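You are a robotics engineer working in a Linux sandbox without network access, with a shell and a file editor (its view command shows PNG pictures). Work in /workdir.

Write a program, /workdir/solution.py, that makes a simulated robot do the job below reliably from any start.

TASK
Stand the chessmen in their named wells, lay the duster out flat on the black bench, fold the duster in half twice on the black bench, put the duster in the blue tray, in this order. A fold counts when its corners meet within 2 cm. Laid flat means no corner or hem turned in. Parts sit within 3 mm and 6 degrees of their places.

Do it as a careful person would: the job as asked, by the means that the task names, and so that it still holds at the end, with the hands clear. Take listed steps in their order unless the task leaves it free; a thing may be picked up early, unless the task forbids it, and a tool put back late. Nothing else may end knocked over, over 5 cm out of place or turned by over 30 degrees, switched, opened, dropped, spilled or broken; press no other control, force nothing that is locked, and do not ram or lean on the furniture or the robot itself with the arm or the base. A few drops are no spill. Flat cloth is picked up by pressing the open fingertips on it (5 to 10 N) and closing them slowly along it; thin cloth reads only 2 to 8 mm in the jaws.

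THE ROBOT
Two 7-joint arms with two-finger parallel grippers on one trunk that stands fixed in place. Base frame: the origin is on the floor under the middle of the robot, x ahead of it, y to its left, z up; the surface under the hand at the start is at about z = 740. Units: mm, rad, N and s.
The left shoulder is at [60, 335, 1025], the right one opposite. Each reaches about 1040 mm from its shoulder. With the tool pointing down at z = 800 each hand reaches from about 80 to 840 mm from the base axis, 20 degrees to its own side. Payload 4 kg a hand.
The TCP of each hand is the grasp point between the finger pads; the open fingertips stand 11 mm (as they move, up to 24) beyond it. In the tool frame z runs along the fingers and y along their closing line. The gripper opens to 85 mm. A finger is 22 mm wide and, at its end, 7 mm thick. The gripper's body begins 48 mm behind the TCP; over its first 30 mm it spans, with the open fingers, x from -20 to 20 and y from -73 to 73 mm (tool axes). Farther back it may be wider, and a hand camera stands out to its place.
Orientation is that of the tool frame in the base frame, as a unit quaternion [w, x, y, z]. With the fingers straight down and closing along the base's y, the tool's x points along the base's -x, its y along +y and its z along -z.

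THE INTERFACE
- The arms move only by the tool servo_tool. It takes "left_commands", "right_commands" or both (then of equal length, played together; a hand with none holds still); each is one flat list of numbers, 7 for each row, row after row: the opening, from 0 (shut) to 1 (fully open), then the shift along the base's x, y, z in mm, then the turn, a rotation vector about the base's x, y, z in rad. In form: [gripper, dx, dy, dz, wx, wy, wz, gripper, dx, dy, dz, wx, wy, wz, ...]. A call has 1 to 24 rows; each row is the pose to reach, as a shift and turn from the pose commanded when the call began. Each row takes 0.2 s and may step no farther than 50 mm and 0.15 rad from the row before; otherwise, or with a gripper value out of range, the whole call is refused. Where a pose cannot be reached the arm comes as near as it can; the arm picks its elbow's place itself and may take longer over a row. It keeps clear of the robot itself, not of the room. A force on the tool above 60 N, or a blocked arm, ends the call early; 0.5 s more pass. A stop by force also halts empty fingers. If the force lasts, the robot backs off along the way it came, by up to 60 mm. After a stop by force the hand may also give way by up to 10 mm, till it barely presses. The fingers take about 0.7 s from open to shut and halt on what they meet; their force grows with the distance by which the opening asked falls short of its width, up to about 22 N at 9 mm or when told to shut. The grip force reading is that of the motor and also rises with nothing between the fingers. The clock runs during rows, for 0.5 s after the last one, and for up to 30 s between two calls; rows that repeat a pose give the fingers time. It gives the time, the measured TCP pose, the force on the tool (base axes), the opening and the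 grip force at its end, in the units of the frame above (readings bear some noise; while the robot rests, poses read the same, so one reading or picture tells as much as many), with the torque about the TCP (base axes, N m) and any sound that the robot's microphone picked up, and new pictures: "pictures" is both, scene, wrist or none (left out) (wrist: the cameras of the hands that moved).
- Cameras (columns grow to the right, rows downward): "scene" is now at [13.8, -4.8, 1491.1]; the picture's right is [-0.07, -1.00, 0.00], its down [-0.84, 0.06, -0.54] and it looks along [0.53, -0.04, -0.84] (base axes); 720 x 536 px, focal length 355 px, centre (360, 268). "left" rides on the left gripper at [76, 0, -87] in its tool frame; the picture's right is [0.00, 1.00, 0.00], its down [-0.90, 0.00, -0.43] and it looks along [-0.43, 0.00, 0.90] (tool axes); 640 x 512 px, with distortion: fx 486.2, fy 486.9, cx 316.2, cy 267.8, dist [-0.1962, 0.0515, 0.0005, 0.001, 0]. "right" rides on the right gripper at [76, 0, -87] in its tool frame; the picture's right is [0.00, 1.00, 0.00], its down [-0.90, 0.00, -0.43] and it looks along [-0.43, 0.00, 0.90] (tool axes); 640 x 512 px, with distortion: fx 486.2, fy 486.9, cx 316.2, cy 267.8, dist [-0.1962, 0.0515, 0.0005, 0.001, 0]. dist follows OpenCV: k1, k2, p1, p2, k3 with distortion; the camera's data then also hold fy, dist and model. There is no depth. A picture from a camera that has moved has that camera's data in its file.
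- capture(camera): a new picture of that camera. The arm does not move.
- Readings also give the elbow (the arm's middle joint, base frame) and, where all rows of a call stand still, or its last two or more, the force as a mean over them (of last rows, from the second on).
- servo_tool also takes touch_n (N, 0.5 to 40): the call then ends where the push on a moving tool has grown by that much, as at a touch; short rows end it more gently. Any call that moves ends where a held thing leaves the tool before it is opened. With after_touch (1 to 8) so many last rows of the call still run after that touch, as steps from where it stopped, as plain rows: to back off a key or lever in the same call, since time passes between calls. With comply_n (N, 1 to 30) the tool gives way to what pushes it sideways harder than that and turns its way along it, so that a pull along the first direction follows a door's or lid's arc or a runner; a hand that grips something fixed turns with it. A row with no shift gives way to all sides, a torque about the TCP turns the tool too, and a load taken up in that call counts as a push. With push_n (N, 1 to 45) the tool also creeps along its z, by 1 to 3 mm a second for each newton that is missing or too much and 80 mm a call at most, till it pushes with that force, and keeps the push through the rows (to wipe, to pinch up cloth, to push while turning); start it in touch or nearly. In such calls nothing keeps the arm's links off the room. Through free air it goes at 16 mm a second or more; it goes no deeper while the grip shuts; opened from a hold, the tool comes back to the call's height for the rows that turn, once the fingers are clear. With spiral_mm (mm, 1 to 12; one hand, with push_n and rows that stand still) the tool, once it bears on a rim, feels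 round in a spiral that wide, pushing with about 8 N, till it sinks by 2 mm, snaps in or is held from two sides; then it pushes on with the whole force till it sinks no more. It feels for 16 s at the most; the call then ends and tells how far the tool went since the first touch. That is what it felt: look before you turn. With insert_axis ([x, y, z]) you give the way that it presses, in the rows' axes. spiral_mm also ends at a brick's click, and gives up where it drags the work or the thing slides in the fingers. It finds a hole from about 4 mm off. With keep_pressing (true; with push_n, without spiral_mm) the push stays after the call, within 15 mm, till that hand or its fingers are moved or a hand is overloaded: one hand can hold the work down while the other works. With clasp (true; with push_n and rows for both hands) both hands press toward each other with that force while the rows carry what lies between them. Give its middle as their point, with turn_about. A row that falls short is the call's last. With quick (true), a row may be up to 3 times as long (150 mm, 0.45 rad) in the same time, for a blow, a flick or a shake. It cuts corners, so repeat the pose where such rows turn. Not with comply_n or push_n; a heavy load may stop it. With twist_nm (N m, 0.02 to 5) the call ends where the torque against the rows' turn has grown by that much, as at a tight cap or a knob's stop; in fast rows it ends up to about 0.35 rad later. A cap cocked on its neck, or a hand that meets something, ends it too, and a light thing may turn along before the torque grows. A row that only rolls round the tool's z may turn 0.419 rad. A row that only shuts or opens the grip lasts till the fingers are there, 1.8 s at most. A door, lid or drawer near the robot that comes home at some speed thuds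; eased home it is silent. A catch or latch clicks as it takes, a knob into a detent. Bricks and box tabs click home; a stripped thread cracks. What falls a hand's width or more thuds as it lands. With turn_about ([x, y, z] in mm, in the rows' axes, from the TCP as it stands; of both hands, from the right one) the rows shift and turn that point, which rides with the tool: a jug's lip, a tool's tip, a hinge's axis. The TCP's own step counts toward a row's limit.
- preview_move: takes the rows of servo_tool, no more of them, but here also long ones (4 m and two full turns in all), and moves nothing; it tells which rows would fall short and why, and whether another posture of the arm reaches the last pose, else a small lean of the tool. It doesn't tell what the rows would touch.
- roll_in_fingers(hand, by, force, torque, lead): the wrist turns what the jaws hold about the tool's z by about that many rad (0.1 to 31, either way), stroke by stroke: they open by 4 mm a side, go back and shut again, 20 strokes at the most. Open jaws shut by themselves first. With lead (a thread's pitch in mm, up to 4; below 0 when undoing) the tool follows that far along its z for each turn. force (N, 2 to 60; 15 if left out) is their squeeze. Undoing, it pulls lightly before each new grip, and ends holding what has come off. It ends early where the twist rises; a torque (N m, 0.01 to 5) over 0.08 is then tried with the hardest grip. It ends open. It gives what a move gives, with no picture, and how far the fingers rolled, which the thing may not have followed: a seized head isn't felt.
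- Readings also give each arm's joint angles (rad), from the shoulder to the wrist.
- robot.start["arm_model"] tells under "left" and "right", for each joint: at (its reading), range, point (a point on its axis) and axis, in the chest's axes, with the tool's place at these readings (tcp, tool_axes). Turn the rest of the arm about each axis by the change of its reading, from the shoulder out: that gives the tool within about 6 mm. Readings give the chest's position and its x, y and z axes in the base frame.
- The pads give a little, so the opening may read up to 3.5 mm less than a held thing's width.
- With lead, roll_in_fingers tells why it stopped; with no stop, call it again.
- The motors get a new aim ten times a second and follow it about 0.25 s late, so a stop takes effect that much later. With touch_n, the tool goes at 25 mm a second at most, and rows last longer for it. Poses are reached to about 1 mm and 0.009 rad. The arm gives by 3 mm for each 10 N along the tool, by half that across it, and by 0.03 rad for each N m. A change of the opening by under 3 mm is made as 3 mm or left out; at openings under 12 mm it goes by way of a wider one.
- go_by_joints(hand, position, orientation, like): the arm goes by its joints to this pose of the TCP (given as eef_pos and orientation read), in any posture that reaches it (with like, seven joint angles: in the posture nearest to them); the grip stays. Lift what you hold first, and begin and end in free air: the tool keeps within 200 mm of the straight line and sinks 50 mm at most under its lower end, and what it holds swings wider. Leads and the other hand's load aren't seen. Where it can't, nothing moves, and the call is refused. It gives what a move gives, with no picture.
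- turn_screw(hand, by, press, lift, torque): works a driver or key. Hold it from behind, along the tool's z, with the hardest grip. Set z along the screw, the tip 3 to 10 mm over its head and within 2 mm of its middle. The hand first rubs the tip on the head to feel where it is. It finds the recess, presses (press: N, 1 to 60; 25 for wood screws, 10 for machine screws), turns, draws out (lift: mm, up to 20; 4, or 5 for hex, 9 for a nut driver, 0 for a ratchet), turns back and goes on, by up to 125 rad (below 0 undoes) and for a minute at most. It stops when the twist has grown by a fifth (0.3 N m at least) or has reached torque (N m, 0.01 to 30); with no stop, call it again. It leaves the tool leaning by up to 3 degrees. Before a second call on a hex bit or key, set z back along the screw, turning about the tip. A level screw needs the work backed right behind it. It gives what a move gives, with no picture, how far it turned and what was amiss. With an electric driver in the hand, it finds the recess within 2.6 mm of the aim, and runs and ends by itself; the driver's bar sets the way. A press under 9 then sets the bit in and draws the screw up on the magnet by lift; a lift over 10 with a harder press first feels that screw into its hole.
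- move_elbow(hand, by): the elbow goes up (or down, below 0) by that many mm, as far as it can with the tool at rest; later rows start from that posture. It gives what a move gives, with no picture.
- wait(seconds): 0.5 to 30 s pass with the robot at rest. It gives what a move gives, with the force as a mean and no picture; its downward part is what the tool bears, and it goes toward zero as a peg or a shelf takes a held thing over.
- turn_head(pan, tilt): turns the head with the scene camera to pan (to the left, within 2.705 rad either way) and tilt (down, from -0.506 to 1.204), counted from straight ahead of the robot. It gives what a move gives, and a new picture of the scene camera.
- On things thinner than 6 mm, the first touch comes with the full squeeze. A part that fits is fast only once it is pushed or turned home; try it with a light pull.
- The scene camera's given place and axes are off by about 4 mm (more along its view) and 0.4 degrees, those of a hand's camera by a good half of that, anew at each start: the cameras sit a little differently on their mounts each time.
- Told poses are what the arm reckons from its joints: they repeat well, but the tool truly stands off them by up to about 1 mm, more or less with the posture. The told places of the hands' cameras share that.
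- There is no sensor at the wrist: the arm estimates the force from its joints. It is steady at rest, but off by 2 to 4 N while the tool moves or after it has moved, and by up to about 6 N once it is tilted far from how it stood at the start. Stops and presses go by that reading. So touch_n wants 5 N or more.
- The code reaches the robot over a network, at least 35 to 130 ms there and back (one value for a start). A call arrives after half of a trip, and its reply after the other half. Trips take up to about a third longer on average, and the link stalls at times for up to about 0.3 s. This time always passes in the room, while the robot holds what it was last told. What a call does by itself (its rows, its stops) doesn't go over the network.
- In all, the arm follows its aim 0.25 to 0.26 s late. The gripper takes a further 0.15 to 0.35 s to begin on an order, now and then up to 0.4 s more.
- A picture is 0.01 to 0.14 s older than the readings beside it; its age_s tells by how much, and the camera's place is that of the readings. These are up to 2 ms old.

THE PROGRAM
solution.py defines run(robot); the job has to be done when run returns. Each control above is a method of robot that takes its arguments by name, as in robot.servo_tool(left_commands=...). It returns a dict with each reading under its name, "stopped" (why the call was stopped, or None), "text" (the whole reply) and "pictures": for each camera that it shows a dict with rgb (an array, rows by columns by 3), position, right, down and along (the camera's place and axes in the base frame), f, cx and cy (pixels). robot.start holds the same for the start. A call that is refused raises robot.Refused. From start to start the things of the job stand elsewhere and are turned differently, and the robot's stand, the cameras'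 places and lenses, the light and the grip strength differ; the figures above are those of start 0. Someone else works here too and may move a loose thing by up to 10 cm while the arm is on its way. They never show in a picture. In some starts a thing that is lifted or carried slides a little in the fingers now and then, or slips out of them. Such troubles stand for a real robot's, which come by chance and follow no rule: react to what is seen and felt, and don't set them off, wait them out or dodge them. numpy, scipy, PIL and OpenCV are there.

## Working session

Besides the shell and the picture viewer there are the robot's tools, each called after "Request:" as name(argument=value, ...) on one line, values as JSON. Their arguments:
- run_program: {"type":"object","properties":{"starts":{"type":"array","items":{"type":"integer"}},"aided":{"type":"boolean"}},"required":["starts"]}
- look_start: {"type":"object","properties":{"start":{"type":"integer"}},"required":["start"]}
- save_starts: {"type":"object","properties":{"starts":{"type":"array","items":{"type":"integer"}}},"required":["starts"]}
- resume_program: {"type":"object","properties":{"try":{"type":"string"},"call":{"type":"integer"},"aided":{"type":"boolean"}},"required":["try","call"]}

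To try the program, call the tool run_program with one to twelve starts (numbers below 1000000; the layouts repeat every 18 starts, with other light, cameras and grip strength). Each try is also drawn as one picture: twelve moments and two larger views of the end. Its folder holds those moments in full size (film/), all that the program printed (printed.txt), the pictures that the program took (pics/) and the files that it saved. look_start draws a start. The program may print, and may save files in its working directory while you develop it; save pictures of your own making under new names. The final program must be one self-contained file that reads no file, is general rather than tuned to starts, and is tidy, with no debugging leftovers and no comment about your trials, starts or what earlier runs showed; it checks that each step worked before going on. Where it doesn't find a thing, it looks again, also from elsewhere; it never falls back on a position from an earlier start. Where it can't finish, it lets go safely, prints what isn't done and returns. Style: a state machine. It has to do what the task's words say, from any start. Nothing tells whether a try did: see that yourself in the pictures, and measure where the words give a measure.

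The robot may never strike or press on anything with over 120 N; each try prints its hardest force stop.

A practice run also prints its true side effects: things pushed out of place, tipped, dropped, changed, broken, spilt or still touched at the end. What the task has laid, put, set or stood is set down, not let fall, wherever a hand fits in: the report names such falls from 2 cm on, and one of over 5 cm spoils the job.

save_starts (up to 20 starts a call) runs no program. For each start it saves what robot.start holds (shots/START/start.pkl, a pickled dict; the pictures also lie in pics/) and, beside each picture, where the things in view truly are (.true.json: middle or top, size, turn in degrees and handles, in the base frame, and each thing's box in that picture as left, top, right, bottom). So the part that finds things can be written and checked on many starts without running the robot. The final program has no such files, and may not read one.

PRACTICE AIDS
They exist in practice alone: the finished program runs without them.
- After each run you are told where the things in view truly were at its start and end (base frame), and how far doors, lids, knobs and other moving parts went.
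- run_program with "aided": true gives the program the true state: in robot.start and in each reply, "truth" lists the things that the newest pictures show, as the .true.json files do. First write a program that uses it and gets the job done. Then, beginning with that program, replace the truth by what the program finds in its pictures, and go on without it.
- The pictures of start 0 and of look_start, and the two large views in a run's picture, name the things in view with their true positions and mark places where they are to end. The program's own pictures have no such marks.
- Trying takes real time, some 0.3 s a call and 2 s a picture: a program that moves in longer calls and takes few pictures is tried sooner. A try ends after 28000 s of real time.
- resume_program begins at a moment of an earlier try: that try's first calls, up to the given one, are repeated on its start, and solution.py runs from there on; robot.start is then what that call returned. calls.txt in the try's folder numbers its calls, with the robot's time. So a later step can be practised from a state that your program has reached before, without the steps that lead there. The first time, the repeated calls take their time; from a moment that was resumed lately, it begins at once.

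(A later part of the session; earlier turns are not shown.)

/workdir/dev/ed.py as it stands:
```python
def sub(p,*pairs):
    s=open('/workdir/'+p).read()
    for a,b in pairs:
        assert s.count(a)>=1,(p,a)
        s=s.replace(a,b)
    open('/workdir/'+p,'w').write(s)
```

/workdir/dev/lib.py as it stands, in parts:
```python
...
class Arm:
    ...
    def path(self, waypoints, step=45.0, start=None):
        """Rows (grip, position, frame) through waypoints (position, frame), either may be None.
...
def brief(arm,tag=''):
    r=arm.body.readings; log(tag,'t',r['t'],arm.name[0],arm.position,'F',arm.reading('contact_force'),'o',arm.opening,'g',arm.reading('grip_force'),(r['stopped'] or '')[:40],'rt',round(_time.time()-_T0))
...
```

```bash
cd /workdir && sed -n 440,582p src/m_clothjob.py; cat src/z_job.py
```

```text
        if len(holding) == 1:
            other = self.body.other(holding[0])
            self.travel(other, *self.stand_by(other))
        middle = np.mean([arm.fingertips for arm in holding], 0)
        goal = self.clear_place(middle[:2])
        high = max(middle[2], BENCH_Z + 260)
        shifts = [(middle[:2], high), (goal + (50, 0), high), (goal - (30, 0), BENCH_Z + 30)]
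        self.glide({arm: [fingertip_pose(arm, at_height(arm.fingertips[:2] - middle[:2] + place, height),
                                         tool_frame(swing_and_yaw(arm.frame)[1]))
                          for place, height in shifts] for arm in holding})
        for arm in holding:
            arm.set_grip(30)


class Cloth(Handling):
    """States that lay out, fold and put away the duster."""

    def __init__(self, robot):
        super().__init__(robot)
        self.last_area = 0.0
        self.stalls = 0       # how often in a row the duster has lain nearly flat, but not quite
        self.creases = []     # for each fold made so far, the side of the duster that its crease is on
        self.scoops = 0       # how often the folded duster has been scooped up and laid down again
        self.folded = False   # whether it has been seen to lie squared up on the bench
        self.expected = None  # where the duster should be

    def find_duster(self):
        """Looks where the duster and the things around it are, and chooses a place to lay it out."""
        self.heap = None
        if self.failures or self.loose_places():
            self.survey_bench()
        self.measure_tray(TRAY_STANCES[1:2])
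        self.choose_lane()
        self.expected = middle_of(self.spot_duster())
        return self.examine

    def examine(self):
        """Scans the duster and decides on the next step. Ends the work if it lies folded in the tray."""
        shape, folds = self.examine_at(self.expected), len(self.creases)
        overhangs = shape.outline[:, 0].min() < self.front - 4
        untidiness, mendable = shape.untidiness(self.creases), 1.7 if folds == 2 and self.scoops < 4 else 1
        if untidiness > mendable or overhangs or self.failures > 3 or self.scoops > 6:
            self.creases, self.scoops, self.folded = [], 0, False
            return self.move_duster if self.tray.distance(shape.centre) < 0 else self.spread
        self.folded |= self.scoops > 0 and untidiness <= 1
        if not self.folded:
            return (self.first_fold, self.second_fold, self.square_up)[folds]
        self.measure_tray(TRAY_STANCES[1:2])
        flog('  tray margin',self.tray.distance(shape.outline).max()) #DBG
        return None if untidiness <= 1 and self.tray.distance(shape.outline).max() < -4 else self.put_in_tray

    def laid(self, place):
        """Notes that a step went through, and goes on to look at its result."""
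        self.expected, self.failures = place, 0
        return self.examine

    def move_duster(self):
        """Lifts the duster by any place that the fingers can get at, and lays it on a free place."""
        shape, obstacles, options = self.shape, self.obstacles(), []
        depth = ndimage.distance_transform_edt(shape.mask)[::12, ::12]
        places = shape.plan.points[::12, ::12][depth > min(25, 0.7 * depth.max())]
        for place, arm in itertools.product(places, self.body.arms):
            cost = shape.height_at(place) / 15 + np.linalg.norm(place - shape.centre) / 30
            for way in heading(bearing(place - arm.shoulder[:2]) + np.arange(1, 5) * np.pi / 4).T:
                hold = Hold(arm, place, way, 56)
                gap = hand_clearance(*hold.pose(), hold.opening, obstacles)
                if gap > 9:
                    options.append((cost + 60 / gap + 3 * arm.strain(*hold.pose()), hold))
        for _, hold in sorted(options, key=lambda option: option[0] + self.whim()):
            carry, goal = Carry([hold]), self.clear_place(hold.place)
            stations = [(place, rise, 1, UPRIGHT) for place, rise in (
                (hold.place, 180), (hold.place, 350), (goal + (70, 0), 350), (goal + (40, 0), 190), (goal - (45, 0), 18))]
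            if self.arrange(carry, stations, [[(abs(angle), angle) for angle in (0, 0.8, -0.8)]]) < np.inf:
                self.pick_up(carry)
                self.glide(carry.ways(stations), 30)
                self.unpinch(carry, heading(np.pi))
                return self.laid(goal)
        raise Setback('the duster is out of reach')

    @staticmethod
    def hold_at(arm, spot, hem=None):
        """A pinch near a spot. Its pleat runs along the `hem` that the hands share, else into the cloth."""
        if hem is None:
            inset, opening = (40, 56) if spot.is_tip else (16, 46)
            return Hold(arm, spot.place + inset * spot.inward, spot.inward, opening)
        across = left_of(hem) * np.sign(left_of(hem) @ spot.inward)
        return Hold(arm, spot.place + 37 * across + 16 * spot.is_tip * hem, spot.inward, 48, hem)

    def pair_cost(self, a, b, corners):
        """Low for two spots, `b` counter-clockwise from `a`, that are likely to lie on one hem."""
        shape, length, along = self.shape, np.linalg.norm(b.place - a.place), unit(b.place - a.place)
        if length < 120:
            return np.inf
        cost = sum(min(spot.doubt, 3.5 + 0.3 * spot.doubt) for spot in (a, b))
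        if self.stalls % 3 == 2 and a.is_tip and b.is_tip:
            cost *= -0.5  # a corner that hanging does not mend is pressed flat by being held
        if shape.joined(a, b):
            cost += (2 + 2 * (shape.area > 0.85 * SIDE ** 2)) * (2 - a.is_tip - b.is_tip) - length / 45
        elif a.is_tip and b.is_tip and not shape.joined(b, a):
            facing = min(a.inward @ along, -b.inward @ along)
            cost += 4 - min(length, SIDE) / 70 + 20 * max(facing - 0.8, 0) + 8 * (length > SIDE + 12)
        elif not (a.is_tip or b.is_tip) and any(shape.joined(a, c) and shape.joined(c, b) for c in corners):
            cost += 10 - length / 70
        else:
            return np.inf
        if shape.area > 0.7 * SIDE ** 2:
            as_before = abs(along @ self.lane.axes[:, 1]) > 0.7 and shape.area < self.last_area + 0.02 * SIDE ** 2
            cost += shape.folds_facing(along) / 40 + 6 * as_before
        return cost

    def laying(self, trail, length):
        """Stations that drag the hanging duster down onto the lane, or in over the bench's front edge."""
        lane = self.lane
        if trail > 0:
            end = max(min(SIDE / 2 + 18, lane.back - 110) - length, lane.front + 95)
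            start = min(end + length + 145, lane.back)
            profile = [(start, length + 45), (start - 10, length - 10), (start - 110, length - 75),
                       (end + 80, 45), (end - 12, 26), (end, 11)]
        else:
            edge = lane.front
            end = np.clip(edge + length + 25, SIDE / 2 - 62, max(650 - lane.centre[0], SIDE / 2 - 62))
            profile = [(edge - 35, length + 45), (edge - 35, 100), (edge + 30, 45), (end - 50, 28),
                       (end + 12, 26), (end, 11)]
        return [(lane.place((along, 0), BENCH_Z)[:2], rise, 1, UPRIGHT) for along, rise in profile]

    def plan_spread(self, spots, arms, trail=None):
        """Cost, carry and stations for hanging the duster by one or two spots and laying it out."""
        a, b = spots[0], spots[-1]
        hems = [a.hems[1], b.hems[0]] if self.shape.joined(a, b) else [None, None]
        holds = sorted(map(self.hold_at, arms, spots, hems), key=lambda hold: -hold.arm.side)
        carry, (forward, across) = Carry(holds), self.lane.axes.T
        if 0 < carry.width < 135:
            return (np.inf,)
        if len(holds) > 1:
            carry.swing = wrap(bearing(across) - bearing(carry.bar(0)))
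            ahead = -left_of(carry.bar(0))
            sides = [hold.body @ ahead for hold in holds]
            trail = np.sign(sum(sides) + 0.004 * (self.shape.centre - carry.middle) @ ahead)
            tips = {arm: spot.is_tip for arm, spot in zip(arms, spots)}
            goals = [forward * (np.sign(side) if abs(side) > 0.3 else trail) - across * hold.arm.side * tips[hold.arm]
                     for hold, side in zip(holds, sides)]
            angles = [carry.swing if hems[0] is not None else wrap(bearing(goal) - hold.yaw)
                      for goal, hold in zip(goals, holds)]


# ---------------------------------------------------------------- the whole job

PATIENCE = 7  # setbacks in a row after which a part of the job is given up
MISREADINGS = (ValueError, IndexError, np.linalg.LinAlgError, cv2.error)


class Job(Chess, Cloth):
    """The state machine. A state is a method that returns the next state, or None at the end of its part."""

    def __init__(self, robot):
        super().__init__(robot)
        self.clearings = 0

    def prepare(self):
        """Finds the bench's edge and the things on it, and measures the tray."""
        self.park()
        self.front = find_front_edge(self.body.aim_head((480, -100, BENCH_Z)))
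        self.survey_bench()
        self.calibrate_on_tray()

    def clear_stand(self):
        """Takes the duster out of the way if it lies against the stand or keeps a chessman from being taken."""
        found = self.survey_bench()
        if self.heap is None or self.failures > 1:
            self.heap = None
            shape = self.examine_at(middle_of(self.spot_duster()))
            near = [np.linalg.norm(shape.outline - place, axis=1).min() < 60 for place in self.loose_places()]
            hinders = self.failures > 3 and (any(near) or len(self.men) < len(WELLS))
            flog('clear?',found and self.stand.distance(shape.outline).min(),near) #DBG
            if self.clearings < 3 and (not found or self.stand.distance(shape.outline).min() < 12 or hinders):
                self.move_duster()
                self.clearings += 1
                return self.clear_stand
            self.heap = shape.surface
            self.park(self.right)
        return self.look_closer(found)

    def recover(self):
        """Sets down whatever the hands hold and raises them."""
        if self.held and self.left.opening < 4:
            self.held = None
        try:
            if self.held:
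                self.put_aside()
            self.put_down()
        except Setback as setback:
            print(f'Letting go on the spot: {setback}.')
            self.let_go()
        apart = at_height(self.left.position - self.right.position, 0)
        aside = max(280 - np.linalg.norm(apart), 0) / 2 * unit(apart)
        rises = {arm: max(BENCH_Z + 175 - arm.position[2], 0) * UP for arm in self.body.arms}
        if any(rise.any() for rise in rises.values()) or aside.any():
            shares = [(t, 0) for t in np.arange(1, 7) / 6] + [(1, t) for t in np.arange(1, 5) / 4]
            self.body.servo({arm: [[arm.grip / FULL_OPENING, *up * rise + out * arm.side * aside, 0, 0, 0] for up, out in shares]
                             for arm, rise in rises.items()})
        for arm in self.body.arms:
            arm.straighten()

    def let_go(self):
        """Lowers each shut hand till it touches, and opens it."""
        for arm in self.body.arms:
            if arm.grip == 0 and arm.opening > 0.9:
                arm.shift((BENCH_Z + 5 - arm.fingertips[2]) * UP, step=5, touch_n=7)
                arm.set_grip(arm.opening + 20)
        self.held = None

    def work(self, first, most_states):
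        """Runs the states from `first` on, and again after each setback. Tells whether they came to their end."""
        state, self.failures = first, 0
        for _ in range(most_states):
            try:
                flog('STATE',state.__name__,'t',self.body.readings['t'],'rt',_time.time()-_T0) #DBG
                save_state(self,state) #DBG
                state = state()
            except (Setback, *MISREADINGS) as setback:
                print(f'Setback in {state.__name__}: {setback}.')
                setback_log(self,setback) #DBG
                state, self.failures = first, self.failures + 1
                with contextlib.suppress(Setback):
                    self.recover()
            if state is None or self.failures > PATIENCE:
                break
        with contextlib.suppress(Setback):
            self.recover()
        return state is None

    def run(self):
        chess_done = duster_done = False
        if self.work(self.prepare, 10):
            self.work(self.clear_stand, 150)
            duster_done = self.work(self.find_duster, 90)
            chess_done = self.work(self.survey, 50)
        with contextlib.suppress(Setback):
            self.park()
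        if not chess_done:
            print(f'Not done: only {len(self.seated)} of the {len(WELLS)} chessmen are seen to stand in their wells.')
        if not duster_done:
            print('Not done: the duster does not lie in the tray, laid flat and folded twice.')
        if chess_done and duster_done:
            print('Done.')


def run(robot):
    Job(robot).run()
```

```bash
cd /workdir && cat dev/dbg.py dev/e_batch.py dev/t_fold.py dev/t_arch.py dev/brief.py dev/build.sh
```

```text
# ---- DEV ONLY
import time as _time, json as _json
_T0=_time.time()
def log(*a):
    print(*[np.round(v,1).tolist() if isinstance(v,np.ndarray) else (round(float(v),2) if isinstance(v,(float,np.floating)) else v) for v in a],flush=True)
def brief(arm,tag=''):
    r=arm.body.readings; log(tag,'t',r['t'],arm.name[0],arm.position,'F',arm.reading('contact_force'),'o',arm.opening,'g',arm.reading('grip_force'),(r['stopped'] or '')[:40],'rt',round(_time.time()-_T0))
def truth(body,name='duster',cam='scene'):
    if cam: body.look(cam)
    out=[t for t in body.readings.get('truth',[]) if t['name']==name]
    if name=='duster':
        if not out: return None
        t=out[0]; log('duster',np.array(t['own_corners']).astype(int).tolist(),'open',t['lies_open'],'top',t['top_z'],'t',body.readings['t'],'rt',round(_time.time()-_T0)); return np.array(t['own_corners'],float)
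    return out
def loadpic(path):
    path=path[:-4] if path.endswith('.png') else path
    d=_json.load(open(path+'.json')); d['rgb']=cv2.imread(path+'.png')[:,:,::-1].copy(); return d
def crop(path,size=90,out=450):
    v=View(loadpic(path)); bl=blobs(yellow_mask(v))
    if not bl: return cv2.resize(v.rgb,(out,out))
    c=((bl[0].min(0)+bl[0].max(0))/2).astype(int); size=max(size,int(np.ptp(bl[0],axis=0).max()/2+10))
    im=cv2.copyMakeBorder(v.rgb,500,500,500,500,cv2.BORDER_CONSTANT)[c[1]+500-size:c[1]+500+size,c[0]+500-size:c[0]+500+size]
    im=cv2.resize(im,(out,out),interpolation=cv2.INTER_CUBIC); p=path.split('/'); cv2.putText(im,p[-3][-7:]+' '+p[-1][:5],(3,14),0,.5,(0,255,0),1); return im
def sheet(ims,cols=4,out='pics/m.png'):
    ims=list(ims)
    while len(ims)%cols: ims.append(ims[0]*0)
    cv2.imwrite(out,np.vstack([np.hstack(ims[i:i+cols]) for i in range(0,len(ims),cols)])[:,:,::-1])
import pickle as _pickle
_LOG=[]; _N=[0]
def flog(*a):
    if not _LOG: _LOG.append(open('log.txt','w'))
    print(*[np.round(v,1).tolist() if isinstance(v,np.ndarray) else (round(float(v),2) if isinstance(v,(float,np.floating)) else v) for v in a],file=_LOG[0],flush=True)
def true_duster(body):
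    t=[t for t in body.readings.get('truth') or [] if t['name']=='duster']
    return t[0] if t else None
_TR=[]
def trace(body,control,arguments):
    if not _TR: _TR.append(open('trace.txt','w')); _TR.append(0)
    _TR[1]+=1; r=body.readings; f=lambda k,n=0:' '.join(f'{v:.{n}f}' for v in np.atleast_1d(r.get(k,0)))
    print(_TR[1],f"{r['t']:.1f}",control[:7],*[f'{k}={v}' for k,v in arguments.items() if 'comm' not in k and np.isscalar(v)],*[f"|{a[0]} {f(a+'_eef_pos',1)} F {f(a+'_contact_force',1)} o {f(a+'_opening',1)} q {f(a+'_joint angles',1)}" for a in ('left','right')],(r.get('stopped') or '')[:70],file=_TR[0],flush=True)
def draw_shape(shape,views,C=None,marks=(),half=220):
    p=Plan(shape.centre-half,shape.centre+half+.5,1.); H=shape.plan.value(shape.height,p.points); M=shape.covers(p.points)
    v=views[0]; im=v.sample(v.rgb,at_height(p.points,CLOTH_Z+ndimage.gaussian_filter(H,3)*M)).astype(np.uint8)
    col=cv2.applyColorMap(np.clip(np.sqrt((np.maximum(H,-1)+1)/45)*255,0,255).astype(np.uint8),cv2.COLORMAP_TURBO)[...,::-1]*M[...,None]
    out=[]
    for k,im in enumerate((im,col)):
        im=im[::-1,::-1].astype(np.uint8).copy(); Q=lambda q:tuple(int(v) for v in np.array(im.shape[1::-1])-1-np.round(p.pixels(q)))
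        if C is not None:
            for c in C: cv2.circle(im,Q(c),5,(0,255,0) if c[2]<745 else (255,255,255),1)
        if k:
            for t in shape.tips()[:6]: cv2.putText(im,f'{t.doubt:.0f}',Q(t.place-14*t.inward-[5,-5]),0,.55,(255,255,255),2)
        else: cv2.putText(im,f'c {shape.centre[0]:.0f},{shape.centre[1]:.0f} a{shape.area/SIDE**2:.2f}',(4,2*half-6),0,.5,(255,255,255),1)
        out.append(im[:2*half,:2*half])
    return np.vstack(out)
def dump(job,centre):
    views,hidden=job.last_views
    t=true_duster(job.body); C=np.array(t['own_corners']) if t else None; s=job.shape
    flog('scan',_N[0],'area',s.area/SIDE**2,'floor',s.floor,'true',t and t['lies_open'],C,'t',job.body.readings['t'],'rt',_time.time()-_T0)
    for tip in s.tips()[:6]: flog('   tip',tip.place,tip.doubt,np.round(tip.marks,2).tolist(),'true' if C is not None and np.linalg.norm(C-at_height(tip.place,741),axis=1).min()<7 else '')
    cv2.imwrite(f'scan{_N[0]:02d}.png',draw_shape(s,views,C)[:,:,::-1])
    _pickle.dump(dict(centre=centre,truth=t,views=[dict(jpg=cv2.imencode('.jpg',v.rgb,[1,97])[1],valid=np.packbits(v.valid),hidden=np.packbits(h),f=v.f,centre=v.centre,position=v.position,axes=v.axes) for v,h in zip(views,hidden)]),open(f'scan{_N[0]:02d}.pkl','wb')); _N[0]+=1
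def load_scan(path):
    d=_pickle.load(open(path,'rb')); views=[]; hidden=[]
    for q in d['views']:
        v=View.__new__(View); v.rgb=cv2.imdecode(q['jpg'],1); sh=v.rgb.shape[:2]; un=lambda a:np.unpackbits(a)[:sh[0]*sh[1]].reshape(sh)>0
        v.valid=un(q['valid']); v.f,v.centre,v.position,v.axes=q['f'],q['centre'],q['position'],q['axes']; views.append(v); hidden.append(un(q['hidden']))
    return views,hidden,d['centre'],d['truth']
def SNAP(job,txt,arm=None): pass
def dump_views(name,views,hidden,**more):
    _pickle.dump(dict(centre=more,truth=None,views=[dict(jpg=cv2.imencode('.jpg',v.rgb,[1,97])[1],valid=np.packbits(v.valid),hidden=np.packbits(h),f=v.f,centre=v.centre,position=v.position,axes=v.axes) for v,h in zip(views,hidden)]),open(name,'wb'))
def setback_log(job,e):
    import traceback
    flog('SETBACK',repr(e),'t',job.body.readings['t'],'call',_TR and _TR[1])
    if not isinstance(e,Setback): flog(traceback.format_exc()); raise SystemExit(traceback.format_exc()[-700:])
    for t in job.body.readings.get('truth') or []:
        if t['name'].startswith('red') and t.get('tilt'): flog('   true',t)
def run_pics(run,cam='left'):
    """call number -> picture path"""
    import glob,re
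    calls=[int(l.split()[0]) for l in open(f'runs/{run}/trace.txt') if f'camera={cam}' in l]
    files=[f for f in sorted(glob.glob(f'runs/{run}/pics/*_{cam}.png'),key=lambda f:int(f.split('/')[-1].split('_')[0])) if '/000_' not in f]
    return dict(zip(calls,files))
def run_view(run,call,cam='left',err=None):
    """view, and an arm stand-in, from a finished run"""
    import types
    pic=loadpic(run_pics(run,cam)[call]); v=View(pic,err)
    l=[l for l in open(f'runs/{run}/trace.txt') if l.split()[0]==str(call)][0].split('|')[1 if cam=='left' else 2].split()
    C=np.array([[0,1,0],[-.902,0,-.431],[-.431,0,.902]]).T
    arm=types.SimpleNamespace(position=np.array(l[1:4],float),opening=float(l[l.index('o')+1]),frame=Rotation.from_matrix(v.told[1]@C.T).as_matrix())
    return v,arm
def overlay(red,man,size=300,gain=1.):
    v=red.view; px=v.project(man.place(man.rim(v))); c=((px.min(0)+px.max(0))/2).astype(int); s=int(np.ptp(px,axis=0).max()/2+15)
    im=np.clip(v.rgb*gain,0,255).astype(np.uint8); im[~red.clear]//=2
    cut=lambda a:cv2.resize(cv2.copyMakeBorder(a,400,400,400,400,0)[c[1]+400-s:c[1]+400+s,c[0]+400-s:c[0]+400+s],(size,size),interpolation=cv2.INTER_CUBIC)
    im=cut(im); m=cut(red.distance)<0; im[m^ndimage.binary_erosion(m)]=(0,160,255)
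    for p in (px-c+s+.5)*size/2/s: cv2.circle(im,tuple(int(x) for x in p),1,(0,255,0),-1)
    return im
def hold_log(job,man,seen,deep):
    arm=job.left; T=[t for t in job.body.readings.get('truth') or [] if t['name']=='red '+man.kind.name.lower()]
    t=min(T,key=lambda t:np.linalg.norm(t['centre']-man.middle)) if T else None
    flog('  in hand',_TR[1],man.kind.name,(seen.position-man.position)@arm.frame,seen.misfit,seen.swelling,'deep',(deep.position-man.position)@arm.frame,deep.misfit,'o',arm.opening,'TRUE',*(((t['centre']-arm.position)@arm.frame,(t['centre']-seen.middle)@arm.frame,t['tilt']) if t else ()))
import builtins as _b
def print(*a,**k):
    if not k and a and str(a[0]).startswith(('Setback in','Letting')): return flog(*a) if a[0].startswith('Let') else None
    _b.print(*a,**k)
def save_state(job,state):
    f=lambda a:None if a is None else np.round(np.array(a,float),5).tolist()
    d=dict(call=_TR and _TR[1],state=state.__name__,front=f(job.front),stand=f(job.stand and job.stand.pose),tray=f(job.tray and job.tray.pose),labels=job.labels and list(job.labels),seated=[int(w) for w in job.seated],
        lane=job.lane and f([*job.lane.pose,job.lane.front,job.lane.back]),creases=f(job.creases),expected=f(job.expected),leaflet=job.leaflet and f(job.leaflet.solid[:2,:2]),mount={k:f(v) for k,v in job.body.mount_errors.items()})
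    open('states.txt','a').write(_json.dumps(d)+'\n')
def restore(robot,d):
    job=Job(robot); job.front=d['front']; job.stand=Stand(*d['stand']); job.tray=Tray(*d['tray']); job.labels=d['labels']; job.seated=set(d['seated'])
    if d['lane']: job.lane=Plate(*d['lane'][:3]); job.lane.front,job.lane.back=d['lane'][3:]
    job.creases=[np.array(c) for c in d['creases']]; job.expected=np.array(d['expected']); job.body.mount_errors={k:np.array(v) for k,v in d['mount'].items()}
    if d['leaflet']: job.leaflet=Leaflet(*np.array(d['leaflet']))
    for a in job.body.arms:
        if a.opening<8: a.grip=0.0
    return job
_SN=[0]
def SNAP(job,txt,arm=None):
    b=job.body; arm=arm or (job.right if job.right.grip==0 else job.left); v=b.look(arm.name); t=true_duster(b)
    im=cv2.resize(v.rgb[75:525,28:703],(300,200),interpolation=cv2.INTER_AREA); cv2.putText(im,f'{_N[0]} {txt} {arm.name[0]} {job.left.opening:.1f} {job.right.opening:.1f}',(3,14),0,.45,(255,0,0),1)
    cv2.imwrite(f'snap{_SN[0]:02d}_{txt}.png',im[...,::-1]); _SN[0]+=1
    if t:
        C=np.array(t['own_corners']); flog('  snap',txt,'call',_TR[1],*[x for a in b.arms for x in (a.name[0],a.fingertips,a.opening)],(C-arm.fingertips).round().astype(int).tolist())
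def run(robot):
    job=Job(robot)
    job.work(job.prepare,10); job.work(job.clear_stand,150); n=len(job.seated)
    done=job.work(job.find_duster,40); t=true_duster(job.body); C=np.array(t['own_corners']) if t else np.zeros((4,3))
    ok=done and job.work(job.survey,50)
    job.park(); log('seated',n,ok,'duster',done,'gap',np.linalg.norm(C[:,None]-C,axis=2).max(),'t',job.body.readings['t'],'rt',_time.time()-_T0)
import sys; sys.path.insert(0,'dev')
from t_off import *
import types,io
class Done(Exception): pass
def rect(c,yaw,half):
    return Plate(*c,yaw).place(np.array([(-1,-1),(1,-1),(1,1),(-1,1)])*half,BENCH_Z)[:,:2]
rng=np.random.default_rng(int(sys.argv[1]))
for n in (list(map(int,sys.argv[2:])) or range(18)):
    job=offline(n); job.loose=[]; job.seated=set(range(8)); buf=io.StringIO(); lib._LOG[0]=buf
    job.front+=8; job.choose_lane(); t0=time.time()
    job.pick_up=lambda carry:None; job.hang_and_lay=lambda *a:None; job.take_both_layers=lambda *a:None; job.hover=lambda *a:None; job.pinch=lambda *a,**k:None; lib.Carry.follow_hands=lambda s:None
    c=job.lane.centre+rng.uniform(-20,20,2)*(1,.5); yaw=job.lane.yaw+rng.uniform(-.06,.06); half=np.array([146,146])
    try:
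        for k,step in enumerate((job.first_fold,job.second_fold,job.put_in_tray)):
            C=rect(c,yaw,half); job.shape=types.SimpleNamespace(corners=lambda:C); step()
            c=job.expected; yaw=bearing(job.creases[-1]); half=np.array([73,146 if k==0 else 73])
    except Setback as e: print('FAIL',k,end=' ')
    L=buf.getvalue().splitlines(); print(n,round(job.front),np.round(job.lane.centre),round(np.degrees(job.lane.yaw)),'|'.join(l[5:] for l in L if 'hang' in l),round(time.time()-t0),flush=True)
import sys,re,glob; sys.path.insert(0,'dev')
import lib; from lib import *
for f in sorted(sum((glob.glob(f'runs/{r}_start*/log.txt') for r in sys.argv[1].split(',')),[])):
    run=f[5:-8]; L=open(f).read().splitlines()
    for i,l in enumerate(L):
        if 'snap arch' in l:
            call=int(l.split()[3]); m=re.search(r'l (\[.*?\]) ([0-9.]+) r (\[.*?\]) ([0-9.]+)',l); P={'left':np.array(eval(m[1])),'right':np.array(eval(m[3]))}
            cam='left' if float(m[2])>30 else 'right'; other='right' if cam=='left' else 'left'
            v,arm=run_view(run,call,cam); body=unit((P[other]-P[cam])[:2]); ks=np.arange(-50,60)
            y=yellow_mask(v).astype(np.float32); out=[]
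            for aside in range(-70,71,5):
                pts=at_height(P[cam][:2]+ks[:,None]*body+aside*left_of(body),BENCH_Z); s=v.sample(y,pts)>.5; out.append(int(ks[s.argmax()]) if s.any() else 99)
            nxt=[x for x in L[i:] if x.startswith('scan ') and x.split()[1]!='by'][:1]; C=np.array(eval(re.search(r'\[\[.*\]\]',nxt[0]).group())) if nxt else np.zeros((4,3))
            print(run,cam,'x_tool.body',round(float(arm.frame[:2,0]@body),2),'depth',max(out[10:19])-np.mean([min(out[:7]),min(out[-7:])]),max(out[10:19])-np.median(out[:6]+out[-6:]),'sides',min(out[:7]),min(out[-7:]),'gap',round(np.linalg.norm(C[:,None]-C,axis=2).max()))
import re,sys,glob,json,numpy as np
# one line per run: states of the cloth part, setbacks
for f in sorted(glob.glob(f'runs/{sys.argv[1]}_start*/log.txt'),key=lambda f:int(f.split('start')[1].split('/')[0])):
    out=[]; st=''
    for l in open(f):
        w=l.split()
        if not w: continue
        if w[0]=='STATE':
            st=w[1]
            if st in('first_fold','second_fold','put_in_tray','move_duster','find_duster'): out.append({'first_fold':'F1','second_fold':'F2','put_in_tray':'TRAY','move_duster':'mv','find_duster':'find'}[st]+(f'@{float(w[3]):.0f}' if st=='find_duster' else ''))
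        elif w[0]=='spread': out.append(w[3])
        elif w[0]=='scan' and w[1]!='by':
            m=re.search(r'\[\[.*\]\]',l); C=np.array(json.loads(m.group())) if m else None; a=float(w[3])
            if out and out[-1] in('F1','F2','TRAY') and C is not None:
                D=np.linalg.norm(C[:,None]-C,axis=2); out[-1]+='('+(f'{np.sort(D,1)[:,1].max():.0f}' if out[-1]=='F1' else f'{D.max():.0f}')+')'
            else: out.append(f'{a*100:.0f}')
        elif w[0]=='untidy': u=max(json.loads(re.search(r'\[.*?\]',l).group())); out[-1]+=f'u{u:.1f}' if u<2 else ''
        elif w[0]=='SETBACK': out.append('!'+st+':'+re.sub(r"SETBACK Setback\(.(the )?|.\) t [0-9.]* call",'',l.strip()).replace('hand did not arrive','')[-48:]+'!')
    print(f[9:-8],' '.join(out)[:int(sys.argv[2]) if len(sys.argv)>2 else 420])
#!/bin/bash
# build.sh [experiment.py ...] : concatenates the sources into solution.py
cd /workdir
cat src/*.py dev/dbg.py > dev/lib.py
if [ -n "$1" ]; then cat dev/lib.py "$@" > solution.py; else cat src/*.py > solution.py; fi
python3 -m py_compile solution.py
```

```bash
cd /workdir && dev/build.sh dev/e_batch.py && python3 dev/lint.py dev/lib.py; python3 - <<'E'
import sys; sys.path.insert(0,'dev')
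from ed import sub
sub('dev/t_fold.py',("for k,step in enumerate((job.first_fold,job.second_fold,job.put_in_tray)):","for k,step in enumerate((job.first_fold,job.second_fold,job.square_up,job.put_in_tray)):"))
sub('dev/brief.py',("if st in('first_fold','second_fold','put_in_tray','move_duster','find_duster'): out.append({'first_fold':'F1',","if st in('first_fold','second_fold','square_up','put_in_tray','move_duster','find_duster'): out.append({'square_up':'SQ','first_fold':'F1',"),("in('F1','F2','TRAY')","in('F1','F2','SQ','TRAY')"))
E
time python3 dev/t_fold.py 0 12 3 13 0 6 8 1
```

```text
undefined []
attrs ['Refused', 'SimpleNamespace', 'discard', 'format_exc', 'fun', 'time', 'write']
unused ['brief', 'truth', 'crop', 'load_scan', 'dump_views', 'run_view', 'overlay', 'restore', 'sees']
12 228 [ 502. -159.] -8  5.74 3.0 2 [467.0, -237.5] -90 0.1 11| 6.71 2.47 2 [512.9, -110.2] -12 0.2 -12| 2.51 1.0 1 [552.5, -137.0] 0 0.2 12| 1.87 0 1 [495.0, -408.0] 0 0.1 0 5
3 228 [ 474. -103.] 0  3.43 1.09 2 [439.0, -24.5] 90 0.3 -3| 4.28 0.68 2 [524.5, -53.0] 0 0.2 0| 1.67 0.68 1 [524.5, -75.0] 0 0.2 0| 1.87 0 1 [495.0, -402.0] 0 0.1 0 5
13 278 [496. -54.] 0  2.86 0.65 2 [496.0, 24.5] 90 0.5 0| 3.37 0.34 2 [546.5, -54.0] 0 0.2 0| 1.13 0.34 1 [546.5, -76.0] 0 0.2 0| 1.87 0 1 [545.0, -352.0] 0 0.1 0 6
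0 228 [ 502. -145.] -8  3.07 1.36 2 [495.5, -34.0] 75 0.5 -4| 5.45 1.38 2 [512.9, -96.2] -12 0.2 3| 2.2 0.74 1 [502.5, -117.0] 0 0.2 12| 1.87 0 1 [495.0, -452.0] 0 0.1 0 8
6 228 [ 474. -138.] 0  3.23 1.33 2 [467.5, -27.0] 75 0.5 73| 4.53 0.54 2 [524.5, -88.0] 0 0.2 15| 1.83 0.54 1 [524.5, -110.0] 0 0.2 0| 1.87 0 1 [495.0, -452.0] 0 0.1 0 9
8 328 [546. -96.] 0  4.64 1.83 2 [573.3, 5.9] 75 0.3 75| 3.89 0.72 2 [596.5, -96.0] 0 0.2 15| 1.8 0.65 1 [596.5, -68.0] 0 0 0| 1.34 0 1 [595.0, -402.0] 0 0.1 0 9
1 228 [474.  44.] 0  1.57 0.27 2 [474.0, -34.5] -90 0.5 3| 4.03 0.45 2 [524.5, 44.0] 0 0.2 0| 1.68 0.45 1 [524.5, 66.0] 0 0 0| 1.87 0 1 [495.0, -258.0] 0 0.1 0 8
real	0m50.860s
user	0m50.898s
sys	0m0.112s
```

```bash
cd /workdir && cat src/h_duster.py src/j_workplace.py
```

```text
# ---------------------------------------------------------------- the duster's shape

SIDE = 290.0
FLAT_SIDE = 293.0  # as its outline measures when it lies flat
CLOTH_Z = BENCH_Z + 1.0


def fit_line(points):
    """A point on the best line, its direction (first point to last) and the points' scatter."""
    middle = points.mean(0)
    direction = np.linalg.svd(points - middle, full_matrices=False)[2][0]
    direction *= np.sign(direction @ (points[-1] - points[0])) or 1
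    return middle, direction, np.std((points - middle) @ left_of(direction))


def crossing(a, along_a, b, along_b):
    slant = left_of(along_a) @ along_b
    return b + along_b * (left_of(along_a) @ (a - b)) / (slant if abs(slant) > 0.05 else 0.05)


class Spot:
    """A place on the duster's outline: a corner or a piece of hem, unless `doubt` is high."""

    def __init__(self, index, place, hems, marks, scales):
        self.index, self.place, self.hems, self.marks = index, place, hems, np.array(marks)
        self.inward = unit(left_of(hems[1] - hems[0]))
        self.is_tip = hems[0] @ hems[1] > -0.9
        self.doubt = float(np.sum(np.log1p((self.marks / scales) ** 2)) + self.is_tip * 10 * max(abs(marks[0]) - 0.3, 0))


def weave(view, yellow):
    """The cloth's fine texture, free of shading and of even contrast."""
    inside = ndimage.binary_erosion(yellow).astype(np.float32)
    shade = np.log(view.rgb[..., :2].mean(2, dtype=np.float32) + 10) * inside

    def smoothed(sigma):
        return cv2.GaussianBlur(shade, (0, 0), sigma) / (cv2.GaussianBlur(inside, (0, 0), sigma) + 1e-4)

    texture = (smoothed(0.8) - smoothed(2.8)) * inside
    return texture / np.sqrt(cv2.GaussianBlur(texture ** 2, (0, 0), 3.5) + 1e-5)


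class Stereo:
    """Several views of the duster; `hidden` marks for each what the fingers cover."""

    def __init__(self, views, hidden):
        self.views, self.masks = views, [yellow_mask(view) for view in views]
        self.layers = [np.dstack([weave(view, mask), signed_distance(mask | covered | ~view.valid),
                                  view.valid & ~covered]).astype(np.float32)
                       for view, mask, covered in zip(views, self.masks, hidden)]

    def compare(self, points):
        """For each point: how well the views agree on the weave there, how many pixels it lies
        outside the duster in any of them, and how many of them show it."""
        texture, outside, known = np.moveaxis(
            [view.sample(layer, points) for view, layer in zip(self.views, self.layers)], -1, 0)
        count, outside = known.sum(0), outside.max(0)
        agreement = (texture.sum(0) ** 2 - (texture ** 2).sum(0)) / np.maximum(count * (count - 1), 6)
        return agreement * ((outside <= 0) & (count > 1.5)), outside, count


class Shape:
    """The duster on the bench, from several views: its outline and its height everywhere."""

    def __init__(self, stereo, around):
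        places = np.concatenate([view.on_plane(np.argwhere(mask)[::20, ::-1], CLOTH_Z)[:, :2]
                                 for view, mask in zip(stereo.views, stereo.masks)])
        places = places[np.abs(places - around).max(1) < 330]
        if len(places) < 100:
            raise Setback('the duster is not to be seen')
        self.plan = plan = Plan(np.round(places.min(0)) - 25, np.round(places.max(0)) + 25, 1.0)
        levels = np.cumsum(np.linspace(1.2, 2.6, 42)) - 5.2
        matches, inside = [], np.zeros(plan.shape, bool)
        for level in levels:
            match, outside, count = stereo.compare(at_height(plan.points, CLOTH_Z + level))
            weight = cv2.GaussianBlur(np.float32((outside <= 0) & (count > 1.5)), (0, 0), 3.5) + 0.15
            match = (cv2.GaussianBlur(match, (0, 0), 3.5) + 0.4 * cv2.GaussianBlur(match, (0, 0), 9)) / weight
            matches.append(np.where(outside < 1.5, match, -1))
            inside |= (outside <= 0) & (count > 0.5 + (level > 2)) & (level > -1)
        found = blobs(inside, 2000)
        if not found:
            raise Setback('the duster is not to be seen')
        self.mask = np.zeros(plan.shape, bool)
        self.mask[found[0][:, 1], found[0][:, 0]] = True
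        self.mask = ndimage.binary_fill_holes(self.mask)
        self.area, self.centre = float(self.mask.sum()), plan.places(found[0].mean(0))
        self.outline = self._outline()
        self.height = self._height(np.array(matches), levels)
        chords = np.roll(self.outline, -6, 0) - np.roll(self.outline, 6, 0)
        bearings = np.arctan2(chords[:, 1], chords[:, 0])
        self.bend = wrap(np.roll(bearings, -6) - np.roll(bearings, 6))
        self.inward = heading(bearings + np.pi / 2).T
        self.rim = np.median([self.height_at(self.outline + depth * self.inward) for depth in (4, 8, 12)], 0)

    def _height(self, matches, levels):
        """The best matching level in each cell, counted from where the cloth lies lowest."""
        best = np.clip(matches.argmax(0), 1, len(levels) - 2)
        before, top, after = (np.take_along_axis(matches, best[None] + k, 0)[0] for k in (-1, 0, 1))
        between = np.clip(0.5 * (before - after) / np.minimum(before + after - 2 * top, -1e-6), -0.5, 0.5)
        height = cv2.medianBlur(np.interp(best + between, np.arange(len(levels)), levels).astype(np.float32), 5)
        core = ndimage.binary_erosion(self.mask, iterations=3)
        height = height[tuple(ndimage.distance_transform_edt(~core, return_distances=False, return_indices=True))]
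        low = height[core & (height < 2.0)]
        self.floor = float(np.percentile(low, 35)) if len(low) > 1500 else 0.0
        return height - self.floor

    def _outline(self):
        """The outline, counter-clockwise, a point to the millimetre."""
        contours, _ = cv2.findContours(self.mask.astype(np.uint8), cv2.RETR_EXTERNAL, cv2.CHAIN_APPROX_NONE)
        points = ndimage.gaussian_filter1d(self.plan.places(max(contours, key=len)[:, 0]), 1.0, 0, mode='wrap')
        if cv2.contourArea(points.astype(np.float32), True) < 0:
            points = points[::-1]
        loop = np.concatenate([points, points[:1]])
        marks = np.append(0, np.cumsum(np.linalg.norm(np.diff(loop, axis=0), axis=1)))
        return np.stack([np.interp(np.arange(0, marks[-1] - 0.5), marks, c) for c in loop.T], 1)

    def stretch(self, first, last):
        return self.outline[np.arange(first, last) % len(self.outline)]

    def covers(self, points):
        return self.plan.value(self.mask, points) > 0.5

    def height_at(self, points):
        return self.plan.value(self.height, points)

    @property
    def surface(self):
        sparse = self.mask[::6, ::6]
        return at_height(self.plan.points[::6, ::6][sparse], CLOTH_Z + self.height[::6, ::6][sparse])

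    def corners(self):
        """The corners of the four-sided figure that fits the outline, counter-clockwise."""
        corners = cv2.boxPoints(cv2.minAreaRect(self.outline.astype(np.float32))).astype(float)
        if cv2.contourArea(corners.astype(np.float32), True) < 0:
            corners = corners[::-1]
        for reach in (30, 14, 8):
            lines = []
            for a, b in zip(corners, np.roll(corners, -1, 0)):
                along = unit(b - a)
                run, off = (self.outline - a) @ along / np.linalg.norm(b - a), (self.outline - a) @ left_of(along)
                near = (np.abs(run - 0.5) < 0.42) & (np.abs(off) < reach)
                lines.append(fit_line(self.outline[near])[:2] if near.sum() > 30 else (a, along))
            corners = np.array([crossing(*lines[k - 1], *lines[k]) for k in range(4)])
        return corners

    def untidiness(self, creases):
        """Under one if the duster lies flat, or neatly folded with creases on these sides: its outline is
        then a full rectangle of the right size, sharp at the duster's own corners, and nothing stands up."""
        corners, folds = self.corners(), len(creases)
        sides = np.roll(corners, -1, 0) - corners
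        lengths = np.linalg.norm(sides, axis=1)

        def off_creases(points):
            return np.all([points @ side < (corners @ side).max() - 40 for side in creases], 0) & np.ones(points.shape[:-1], bool)

        excess = np.sort(lengths) - FLAT_SIDE / np.array([(1, 1, 1, 1), (2, 2, 1, 1), (2, 2, 2, 2)][folds])
        beyond = np.max([(self.outline - a) @ -left_of(unit(side)) for a, side in zip(corners, sides)], 0)
        missing = np.linalg.norm(self.outline - corners[:, None], axis=2).min(1)
        skew = np.sum(sides * np.roll(sides, 1, 0), 1) / (lengths * np.roll(lengths, 1))
        heights = self.height[ndimage.binary_erosion(self.mask, iterations=4) & off_creases(self.plan.points)]
        marks = [excess.max() / (11, 12, 7.5)[folds], -excess.min() / (11, 11, 20)[folds],
                 np.max(np.abs(beyond) / np.where(off_creases(self.outline), (8, 8, 6.5)[folds], 16)),
                 np.max(missing / np.where(off_creases(corners), (7, 8.5, 6)[folds], 22)),
                 np.abs(skew).max() / (0.1, 0.12, 0.18)[folds],
                 np.subtract(*np.percentile(heights, [99.5, 10])) / (12, 13, 10.5)[folds],
                 (1 - 2 ** folds * self.area / FLAT_SIDE ** 2) / (0.009, 0.07, 0.13)[folds]]
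        flog('  untidy',folds,np.round(marks,2).tolist(),lengths) #DBG
        return max(marks)

    def has_moved(self, view, hidden):
        """Whether a new view shows the duster elsewhere."""
        cells, heights = self.plan.points[self.mask], self.height[self.mask]
        points = np.concatenate([at_height(cells, CLOTH_Z + share * heights) for share in (0, 0.5, 1)])
        pixels = np.round(view.project(points)).astype(int)
        pixels = pixels[((pixels >= 0) & (pixels < view.valid.shape[::-1])).all(1)]
        expected = np.zeros(view.valid.shape, bool)
        expected[pixels[:, 1], pixels[:, 0]] = True
        expected, yellow, clear = grow(expected, 3), yellow_mask(view), view.valid & ~grow(hidden, 14)
        wrong = (expected & ~grow(yellow, 16)) | (yellow & ~grow(expected, 12))
        flog('  moved?',np.sum(wrong & clear)/max(np.sum(expected & clear),1),np.sum(expected & clear)) #DBG
        return np.sum(wrong & clear) > 0.08 * np.sum(expected & clear) + 1500

    def tips(self):
        before = self.outline - np.roll(self.outline, 14, 0)
        after = np.roll(self.outline, -14, 0) - self.outline
        bend = wrap(np.arctan2(*after.T[::-1]) - np.arctan2(*before.T[::-1]))
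        peaks = (bend == ndimage.maximum_filter1d(bend, 25, mode='wrap')) & (bend > 0.6)
        return sorted((self._tip(k) for k in np.flatnonzero(peaks)), key=lambda tip: tip.doubt)

    def _tip(self, k):
        sides = self.stretch(k - 30, k - 3)[::-1], self.stretch(k + 4, k + 31)
        (a, along_a, scatter_a), (b, along_b, scatter_b) = map(fit_line, sides)
        angle = np.arccos(np.clip(along_a @ along_b, -1, 1))
        rounding = np.linalg.norm(self.stretch(k - 4, k + 5) - crossing(a, along_a, b, along_b), axis=1).min()
        steps = Plan((4, 4), (36, 36), 2).points.reshape(-1, 2)
        heights = self.height_at(self.outline[k] + steps[steps.sum(1) < 52] @ [along_a, along_b])
        marks = [angle - np.pi / 2, max(rounding - 1.5, 0), max(scatter_a, scatter_b),
                 max(np.median(heights), 0), np.subtract(*np.percentile(heights, [90, 10]))]
        return Spot(k, self.outline[k], (along_a, along_b), marks, [0.22, 1.6, 0.6, 2.5, 4.0])

    def hems(self):
        """Spots along the outline where it runs straight and low."""
        spots, steps = [], Plan((-18, 4), (19, 44), 2).points.reshape(-1, 2)
        for k in range(0, len(self.outline), 10):
            _, along, scatter = fit_line(self.stretch(k - 16, k + 17))
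            heights = self.height_at(self.outline[k] + steps @ [along, left_of(along)])
            marks = [scatter, max(np.median(heights), 0), np.subtract(*np.percentile(heights, [90, 10]))]
            if scatter < 1.0 and self.rim[k] < 6:
                spots.append(Spot(k, self.outline[k], (-along, along), marks, [0.6, 2.5, 5.0]))
        return spots

    def joined(self, a, b):
        """Whether one smooth, low hem runs counter-clockwise from spot `a` to spot `b`."""
        length = (b.index - a.index) % len(self.outline)
        between = (a.index + np.arange(16 * a.is_tip, length - 16 * b.is_tip)) % len(self.outline)
        return 40 < length < SIDE + 20 and np.abs(self.bend[between]).max() < 0.3 and np.median(self.rim[between]) < 3.2

    def folds_facing(self, way):
        """How many millimetres of the outline are folds that face this way or the opposite one."""
        return np.sum(np.clip((self.rim - 2) / 3, 0, 1) * (self.inward @ way) ** 4)

# ---------------------------------------------------------------- the workplace

CAMERA_IN_TOOL = np.array([76.0, 0.0, -87.0])


class Workplace:
    """What is known about the bench, and safe ways over it."""

    def __init__(self, robot):
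        self.body = Body(robot)
        self.left, self.right = self.body.arms
        self.front = self.stand = self.leaflet = self.tray = None
        self.labels = None   # the name of each well
        self.seated = set()  # the wells that have their chessmen
        self.loose = []      # the other chessmen
        self.spots = []      # red things that are not recognised yet
        self.heap = None     # points on the duster, while it is only in the way
        self.failures = 0    # setbacks since the job last got on
        self.chance = np.random.default_rng(0)

    def whim(self):
        """A cost by chance that grows with the failures, so that a plan that failed is not just repeated."""
        return self.chance.uniform(0, min(self.failures, 4))

    def seated_man(self, well):
        return Man(KINDS[self.labels[well]], self.stand.place(WELLS[well], WELL_FLOOR), turn_z(self.stand.yaw))

    @property
    def men(self):
        return self.loose + [self.seated_man(well) for well in self.seated]

    def loose_places(self):
        return [man.middle[:2] for man in self.loose] + self.spots

    def others(self, man):
        return [other for other in self.men if not man or np.linalg.norm(other.middle - man.middle) > 10]

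    def obstacles(self, but=None):
        """Points on everything that the hands must keep clear of."""
        points = [np.zeros((0, 3)), *(man.envelope for man in self.others(but))]
        points += [Man(KINDS['KING'], at_height(spot, BENCH_Z), np.eye(3)).envelope for spot in self.spots]
        if self.stand:
            points.append(self.stand.place(Plan(-Stand.half, Stand.half + 1, 10).points.reshape(-1, 2)))
        if self.leaflet:
            points.append(self.leaflet.points)
        if self.tray:
            points.append(self.tray.place(edge_model(Tray.half, 0)[0][::2]))
        if self.heap is not None:
            points.append(self.heap)
        return np.concatenate(points)

    def travel(self, arm, goal, frame, load=None, step=45.0):
        """Goes up, over and down to a pose, at the lowest height that is clear.

        `load` holds points of what is carried, in the tool frame.
        """
        goal, start, points = np.asarray(goal, float), arm.position, self.obstacles()
        outward = unit((start + goal)[:2] / 2 - arm.shoulder[:2])

        def safe(position, row_frame):
            if (not 250 < arm.posture(position, row_frame)[0] < 728
                    or lowest_point(position, row_frame, arm.grip) < BENCH_Z + 14
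                    or hand_clearance(position, row_frame, arm.grip, points) < 14):
                return False
            if load is None:
                return True
            carried = position + load @ row_frame.T
            near = points[np.linalg.norm(points - carried.mean(0), axis=1) < 80]
            return (carried[:, 2].min() > BENCH_Z + 14
                    and np.linalg.norm(near[:, None] - carried, axis=2).min(initial=np.inf) > 14)

        lowest = min(start[2], goal[2])
        for rise, bow in itertools.product(np.arange(0, 330, 20), (0, 70)):
            height = lowest + rise
            first, last = at_height(start, max(height, start[2])), at_height(goal, max(height, goal[2]))
            across = [(last, frame)]
            if bow:
                across.insert(0, ((first + last) / 2 + at_height(bow * outward, 0), None))
            if all(safe(*row[1:]) for row in arm.path(across, 25.0, start=first)):
                ends = [(first, None)] if first[2] > start[2] + 1 else []
                return arm.move(*ends, *across, *([(goal, frame)] if last[2] > goal[2] + 1 else []), step=step)
        raise Setback(f'there is no clear way for the {arm.name} hand')

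    def park(self, *arms):
        """Takes the hands out of the head camera's view of the bench."""
        for arm in arms or self.body.arms:
            place = np.array([380.0, 560.0 if arm is self.left else -480.0, 1060.0])
            if np.linalg.norm(arm.position - place) > 20:
                self.travel(arm, place, tool_frame(arm.side * np.pi / 2))
                arm.straighten()

    def look_poses(self, arm, target, distance, slant, yaws, lean=0.0):
        """Hand poses (yaw, position, frame) from which its camera sees the target `slant` off the vertical."""
        points, poses = self.obstacles(), []
        for yaw in yaws:
            frame = tool_frame(yaw, max(slant - 0.42, lean))
            eye = target + distance * at_height(-np.sin(slant) * heading(yaw), np.cos(slant))
            position = eye - frame @ CAMERA_IN_TOOL
            if arm.can_reach(position, frame) and hand_clearance(position, frame, arm.grip, points) > 18:
                poses.append((yaw, position, frame))
        return poses

    def effort(self, arm, position, frame):
        """A measure of how far the wrist must turn for a pose, and of how near its limit it gets."""
        roll = arm.posture(position, frame)[2]
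        return abs(roll - arm.roll) + 4 * max(abs(roll - np.pi) - 2.3, 0)

    def look_down(self, arm, target, distance):
        """A view of a place from above, and what the fingers hide in it; None if it is out of reach."""
        arm.grip = FULL_OPENING
        poses = self.look_poses(arm, target, distance, 0.1, np.arange(12) * np.pi / 6, lean=-0.3)
        if not poses:
            return None
        self.travel(arm, *min(poses, key=lambda pose: self.effort(arm, *pose[1:]) + 2 * self.whim())[1:])
        view = self.body.look(arm.name)
        return view, fingers_in(view, arm)

    def overviews(self, point):
        """Views of the bench, each with what the robot hides in it: first the head's, then the hands'."""
        self.park()
        for aside in (0, 0.4, -0.4):
            view = self.body.aim_head(turn_z(aside) @ at_height(point, BENCH_Z))
            yield view, arms_in(view, self.body.arms)
        for arm in self.body.arms[::1 if point[1] > 0 else -1]:
            for x, y in ((400, 480), (620, 480), (620, 110), (400, 110)):
                sight = self.look_down(arm, np.array([x, arm.side * y, BENCH_Z]), 470)
                if sight:
                    yield sight
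            self.park(arm)

    def known_red(self, view, margin, but=None):
        return grow(silhouette(view, [part for man in self.others(but) for part in man.parts]), margin)

    def note_stand(self, view, hidden):
        """Looks for the stand in an overview, and notes it if it is new or has moved."""
        if self.leaflet:
            hidden = hidden | silhouette(view, [self.leaflet.solid]) & ~silhouette(view, [self.stand.solid] if self.stand else [])
        stand, strength = search_stand(view, hidden, (250, -350), (850, 700))
        flog('stand seen',stand.pose,strength) #DBG
        if strength > 0.3 and not self.stand:
            self.stand = stand
        elif strength > 0.3 and np.linalg.norm(stand.centre - self.stand.centre) > 20:
            self.stand = Stand(*stand.centre, self.stand.yaw + wrap(stand.yaw - self.stand.yaw, np.pi))
        return strength > 0.3

    def note_red(self, view, hidden):
        """Forgets the loose chessmen that an overview shows to be gone, and notes new red things."""
        red, shown = red_mask(view) & ~hidden, view.valid & ~hidden
        if self.leaflet:
            printed = silhouette(view, [self.leaflet.solid])
            red &= ~(printed & grow(white_mask(view, hidden), 3)) & ~ndimage.binary_erosion(printed, iterations=8)
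        slack = 0.012 * view.f
        missing = shown & ~grow(red | yellow_mask(view), slack)
        self.loose = [man for man in self.loose
                      if np.sum(missing[outline := silhouette(view, man.parts)]) <= 0.3 * outline.sum()]
        for spot in red_spots(view, red & ~self.known_red(view, slack)):
            if all(np.linalg.norm(spot - other) > 30 for other in self.spots):
                self.spots.append(spot)
        flog('red',len(self.loose),len(self.seated),'spots',np.array(self.spots)) #DBG

    def survey_bench(self):
        """Looks for the leaflet, the stand and the chessmen; the more has failed, the farther it looks."""
        self.spots, found = [], False
        for count, (view, hidden) in enumerate(self.overviews((480, 170))):
            found = found or self.note_stand(view, hidden)
            if count < 3 and not self.leaflet:
                self.leaflet = find_leaflet(view, hidden | grow(silhouette(view, [self.stand.solid] if found else []), 3))
            self.note_red(view, hidden)
            if found and (len(self.men) + len(self.spots) >= len(WELLS) or count >= 4 * (self.failures - 1)):
                break
        return found
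```

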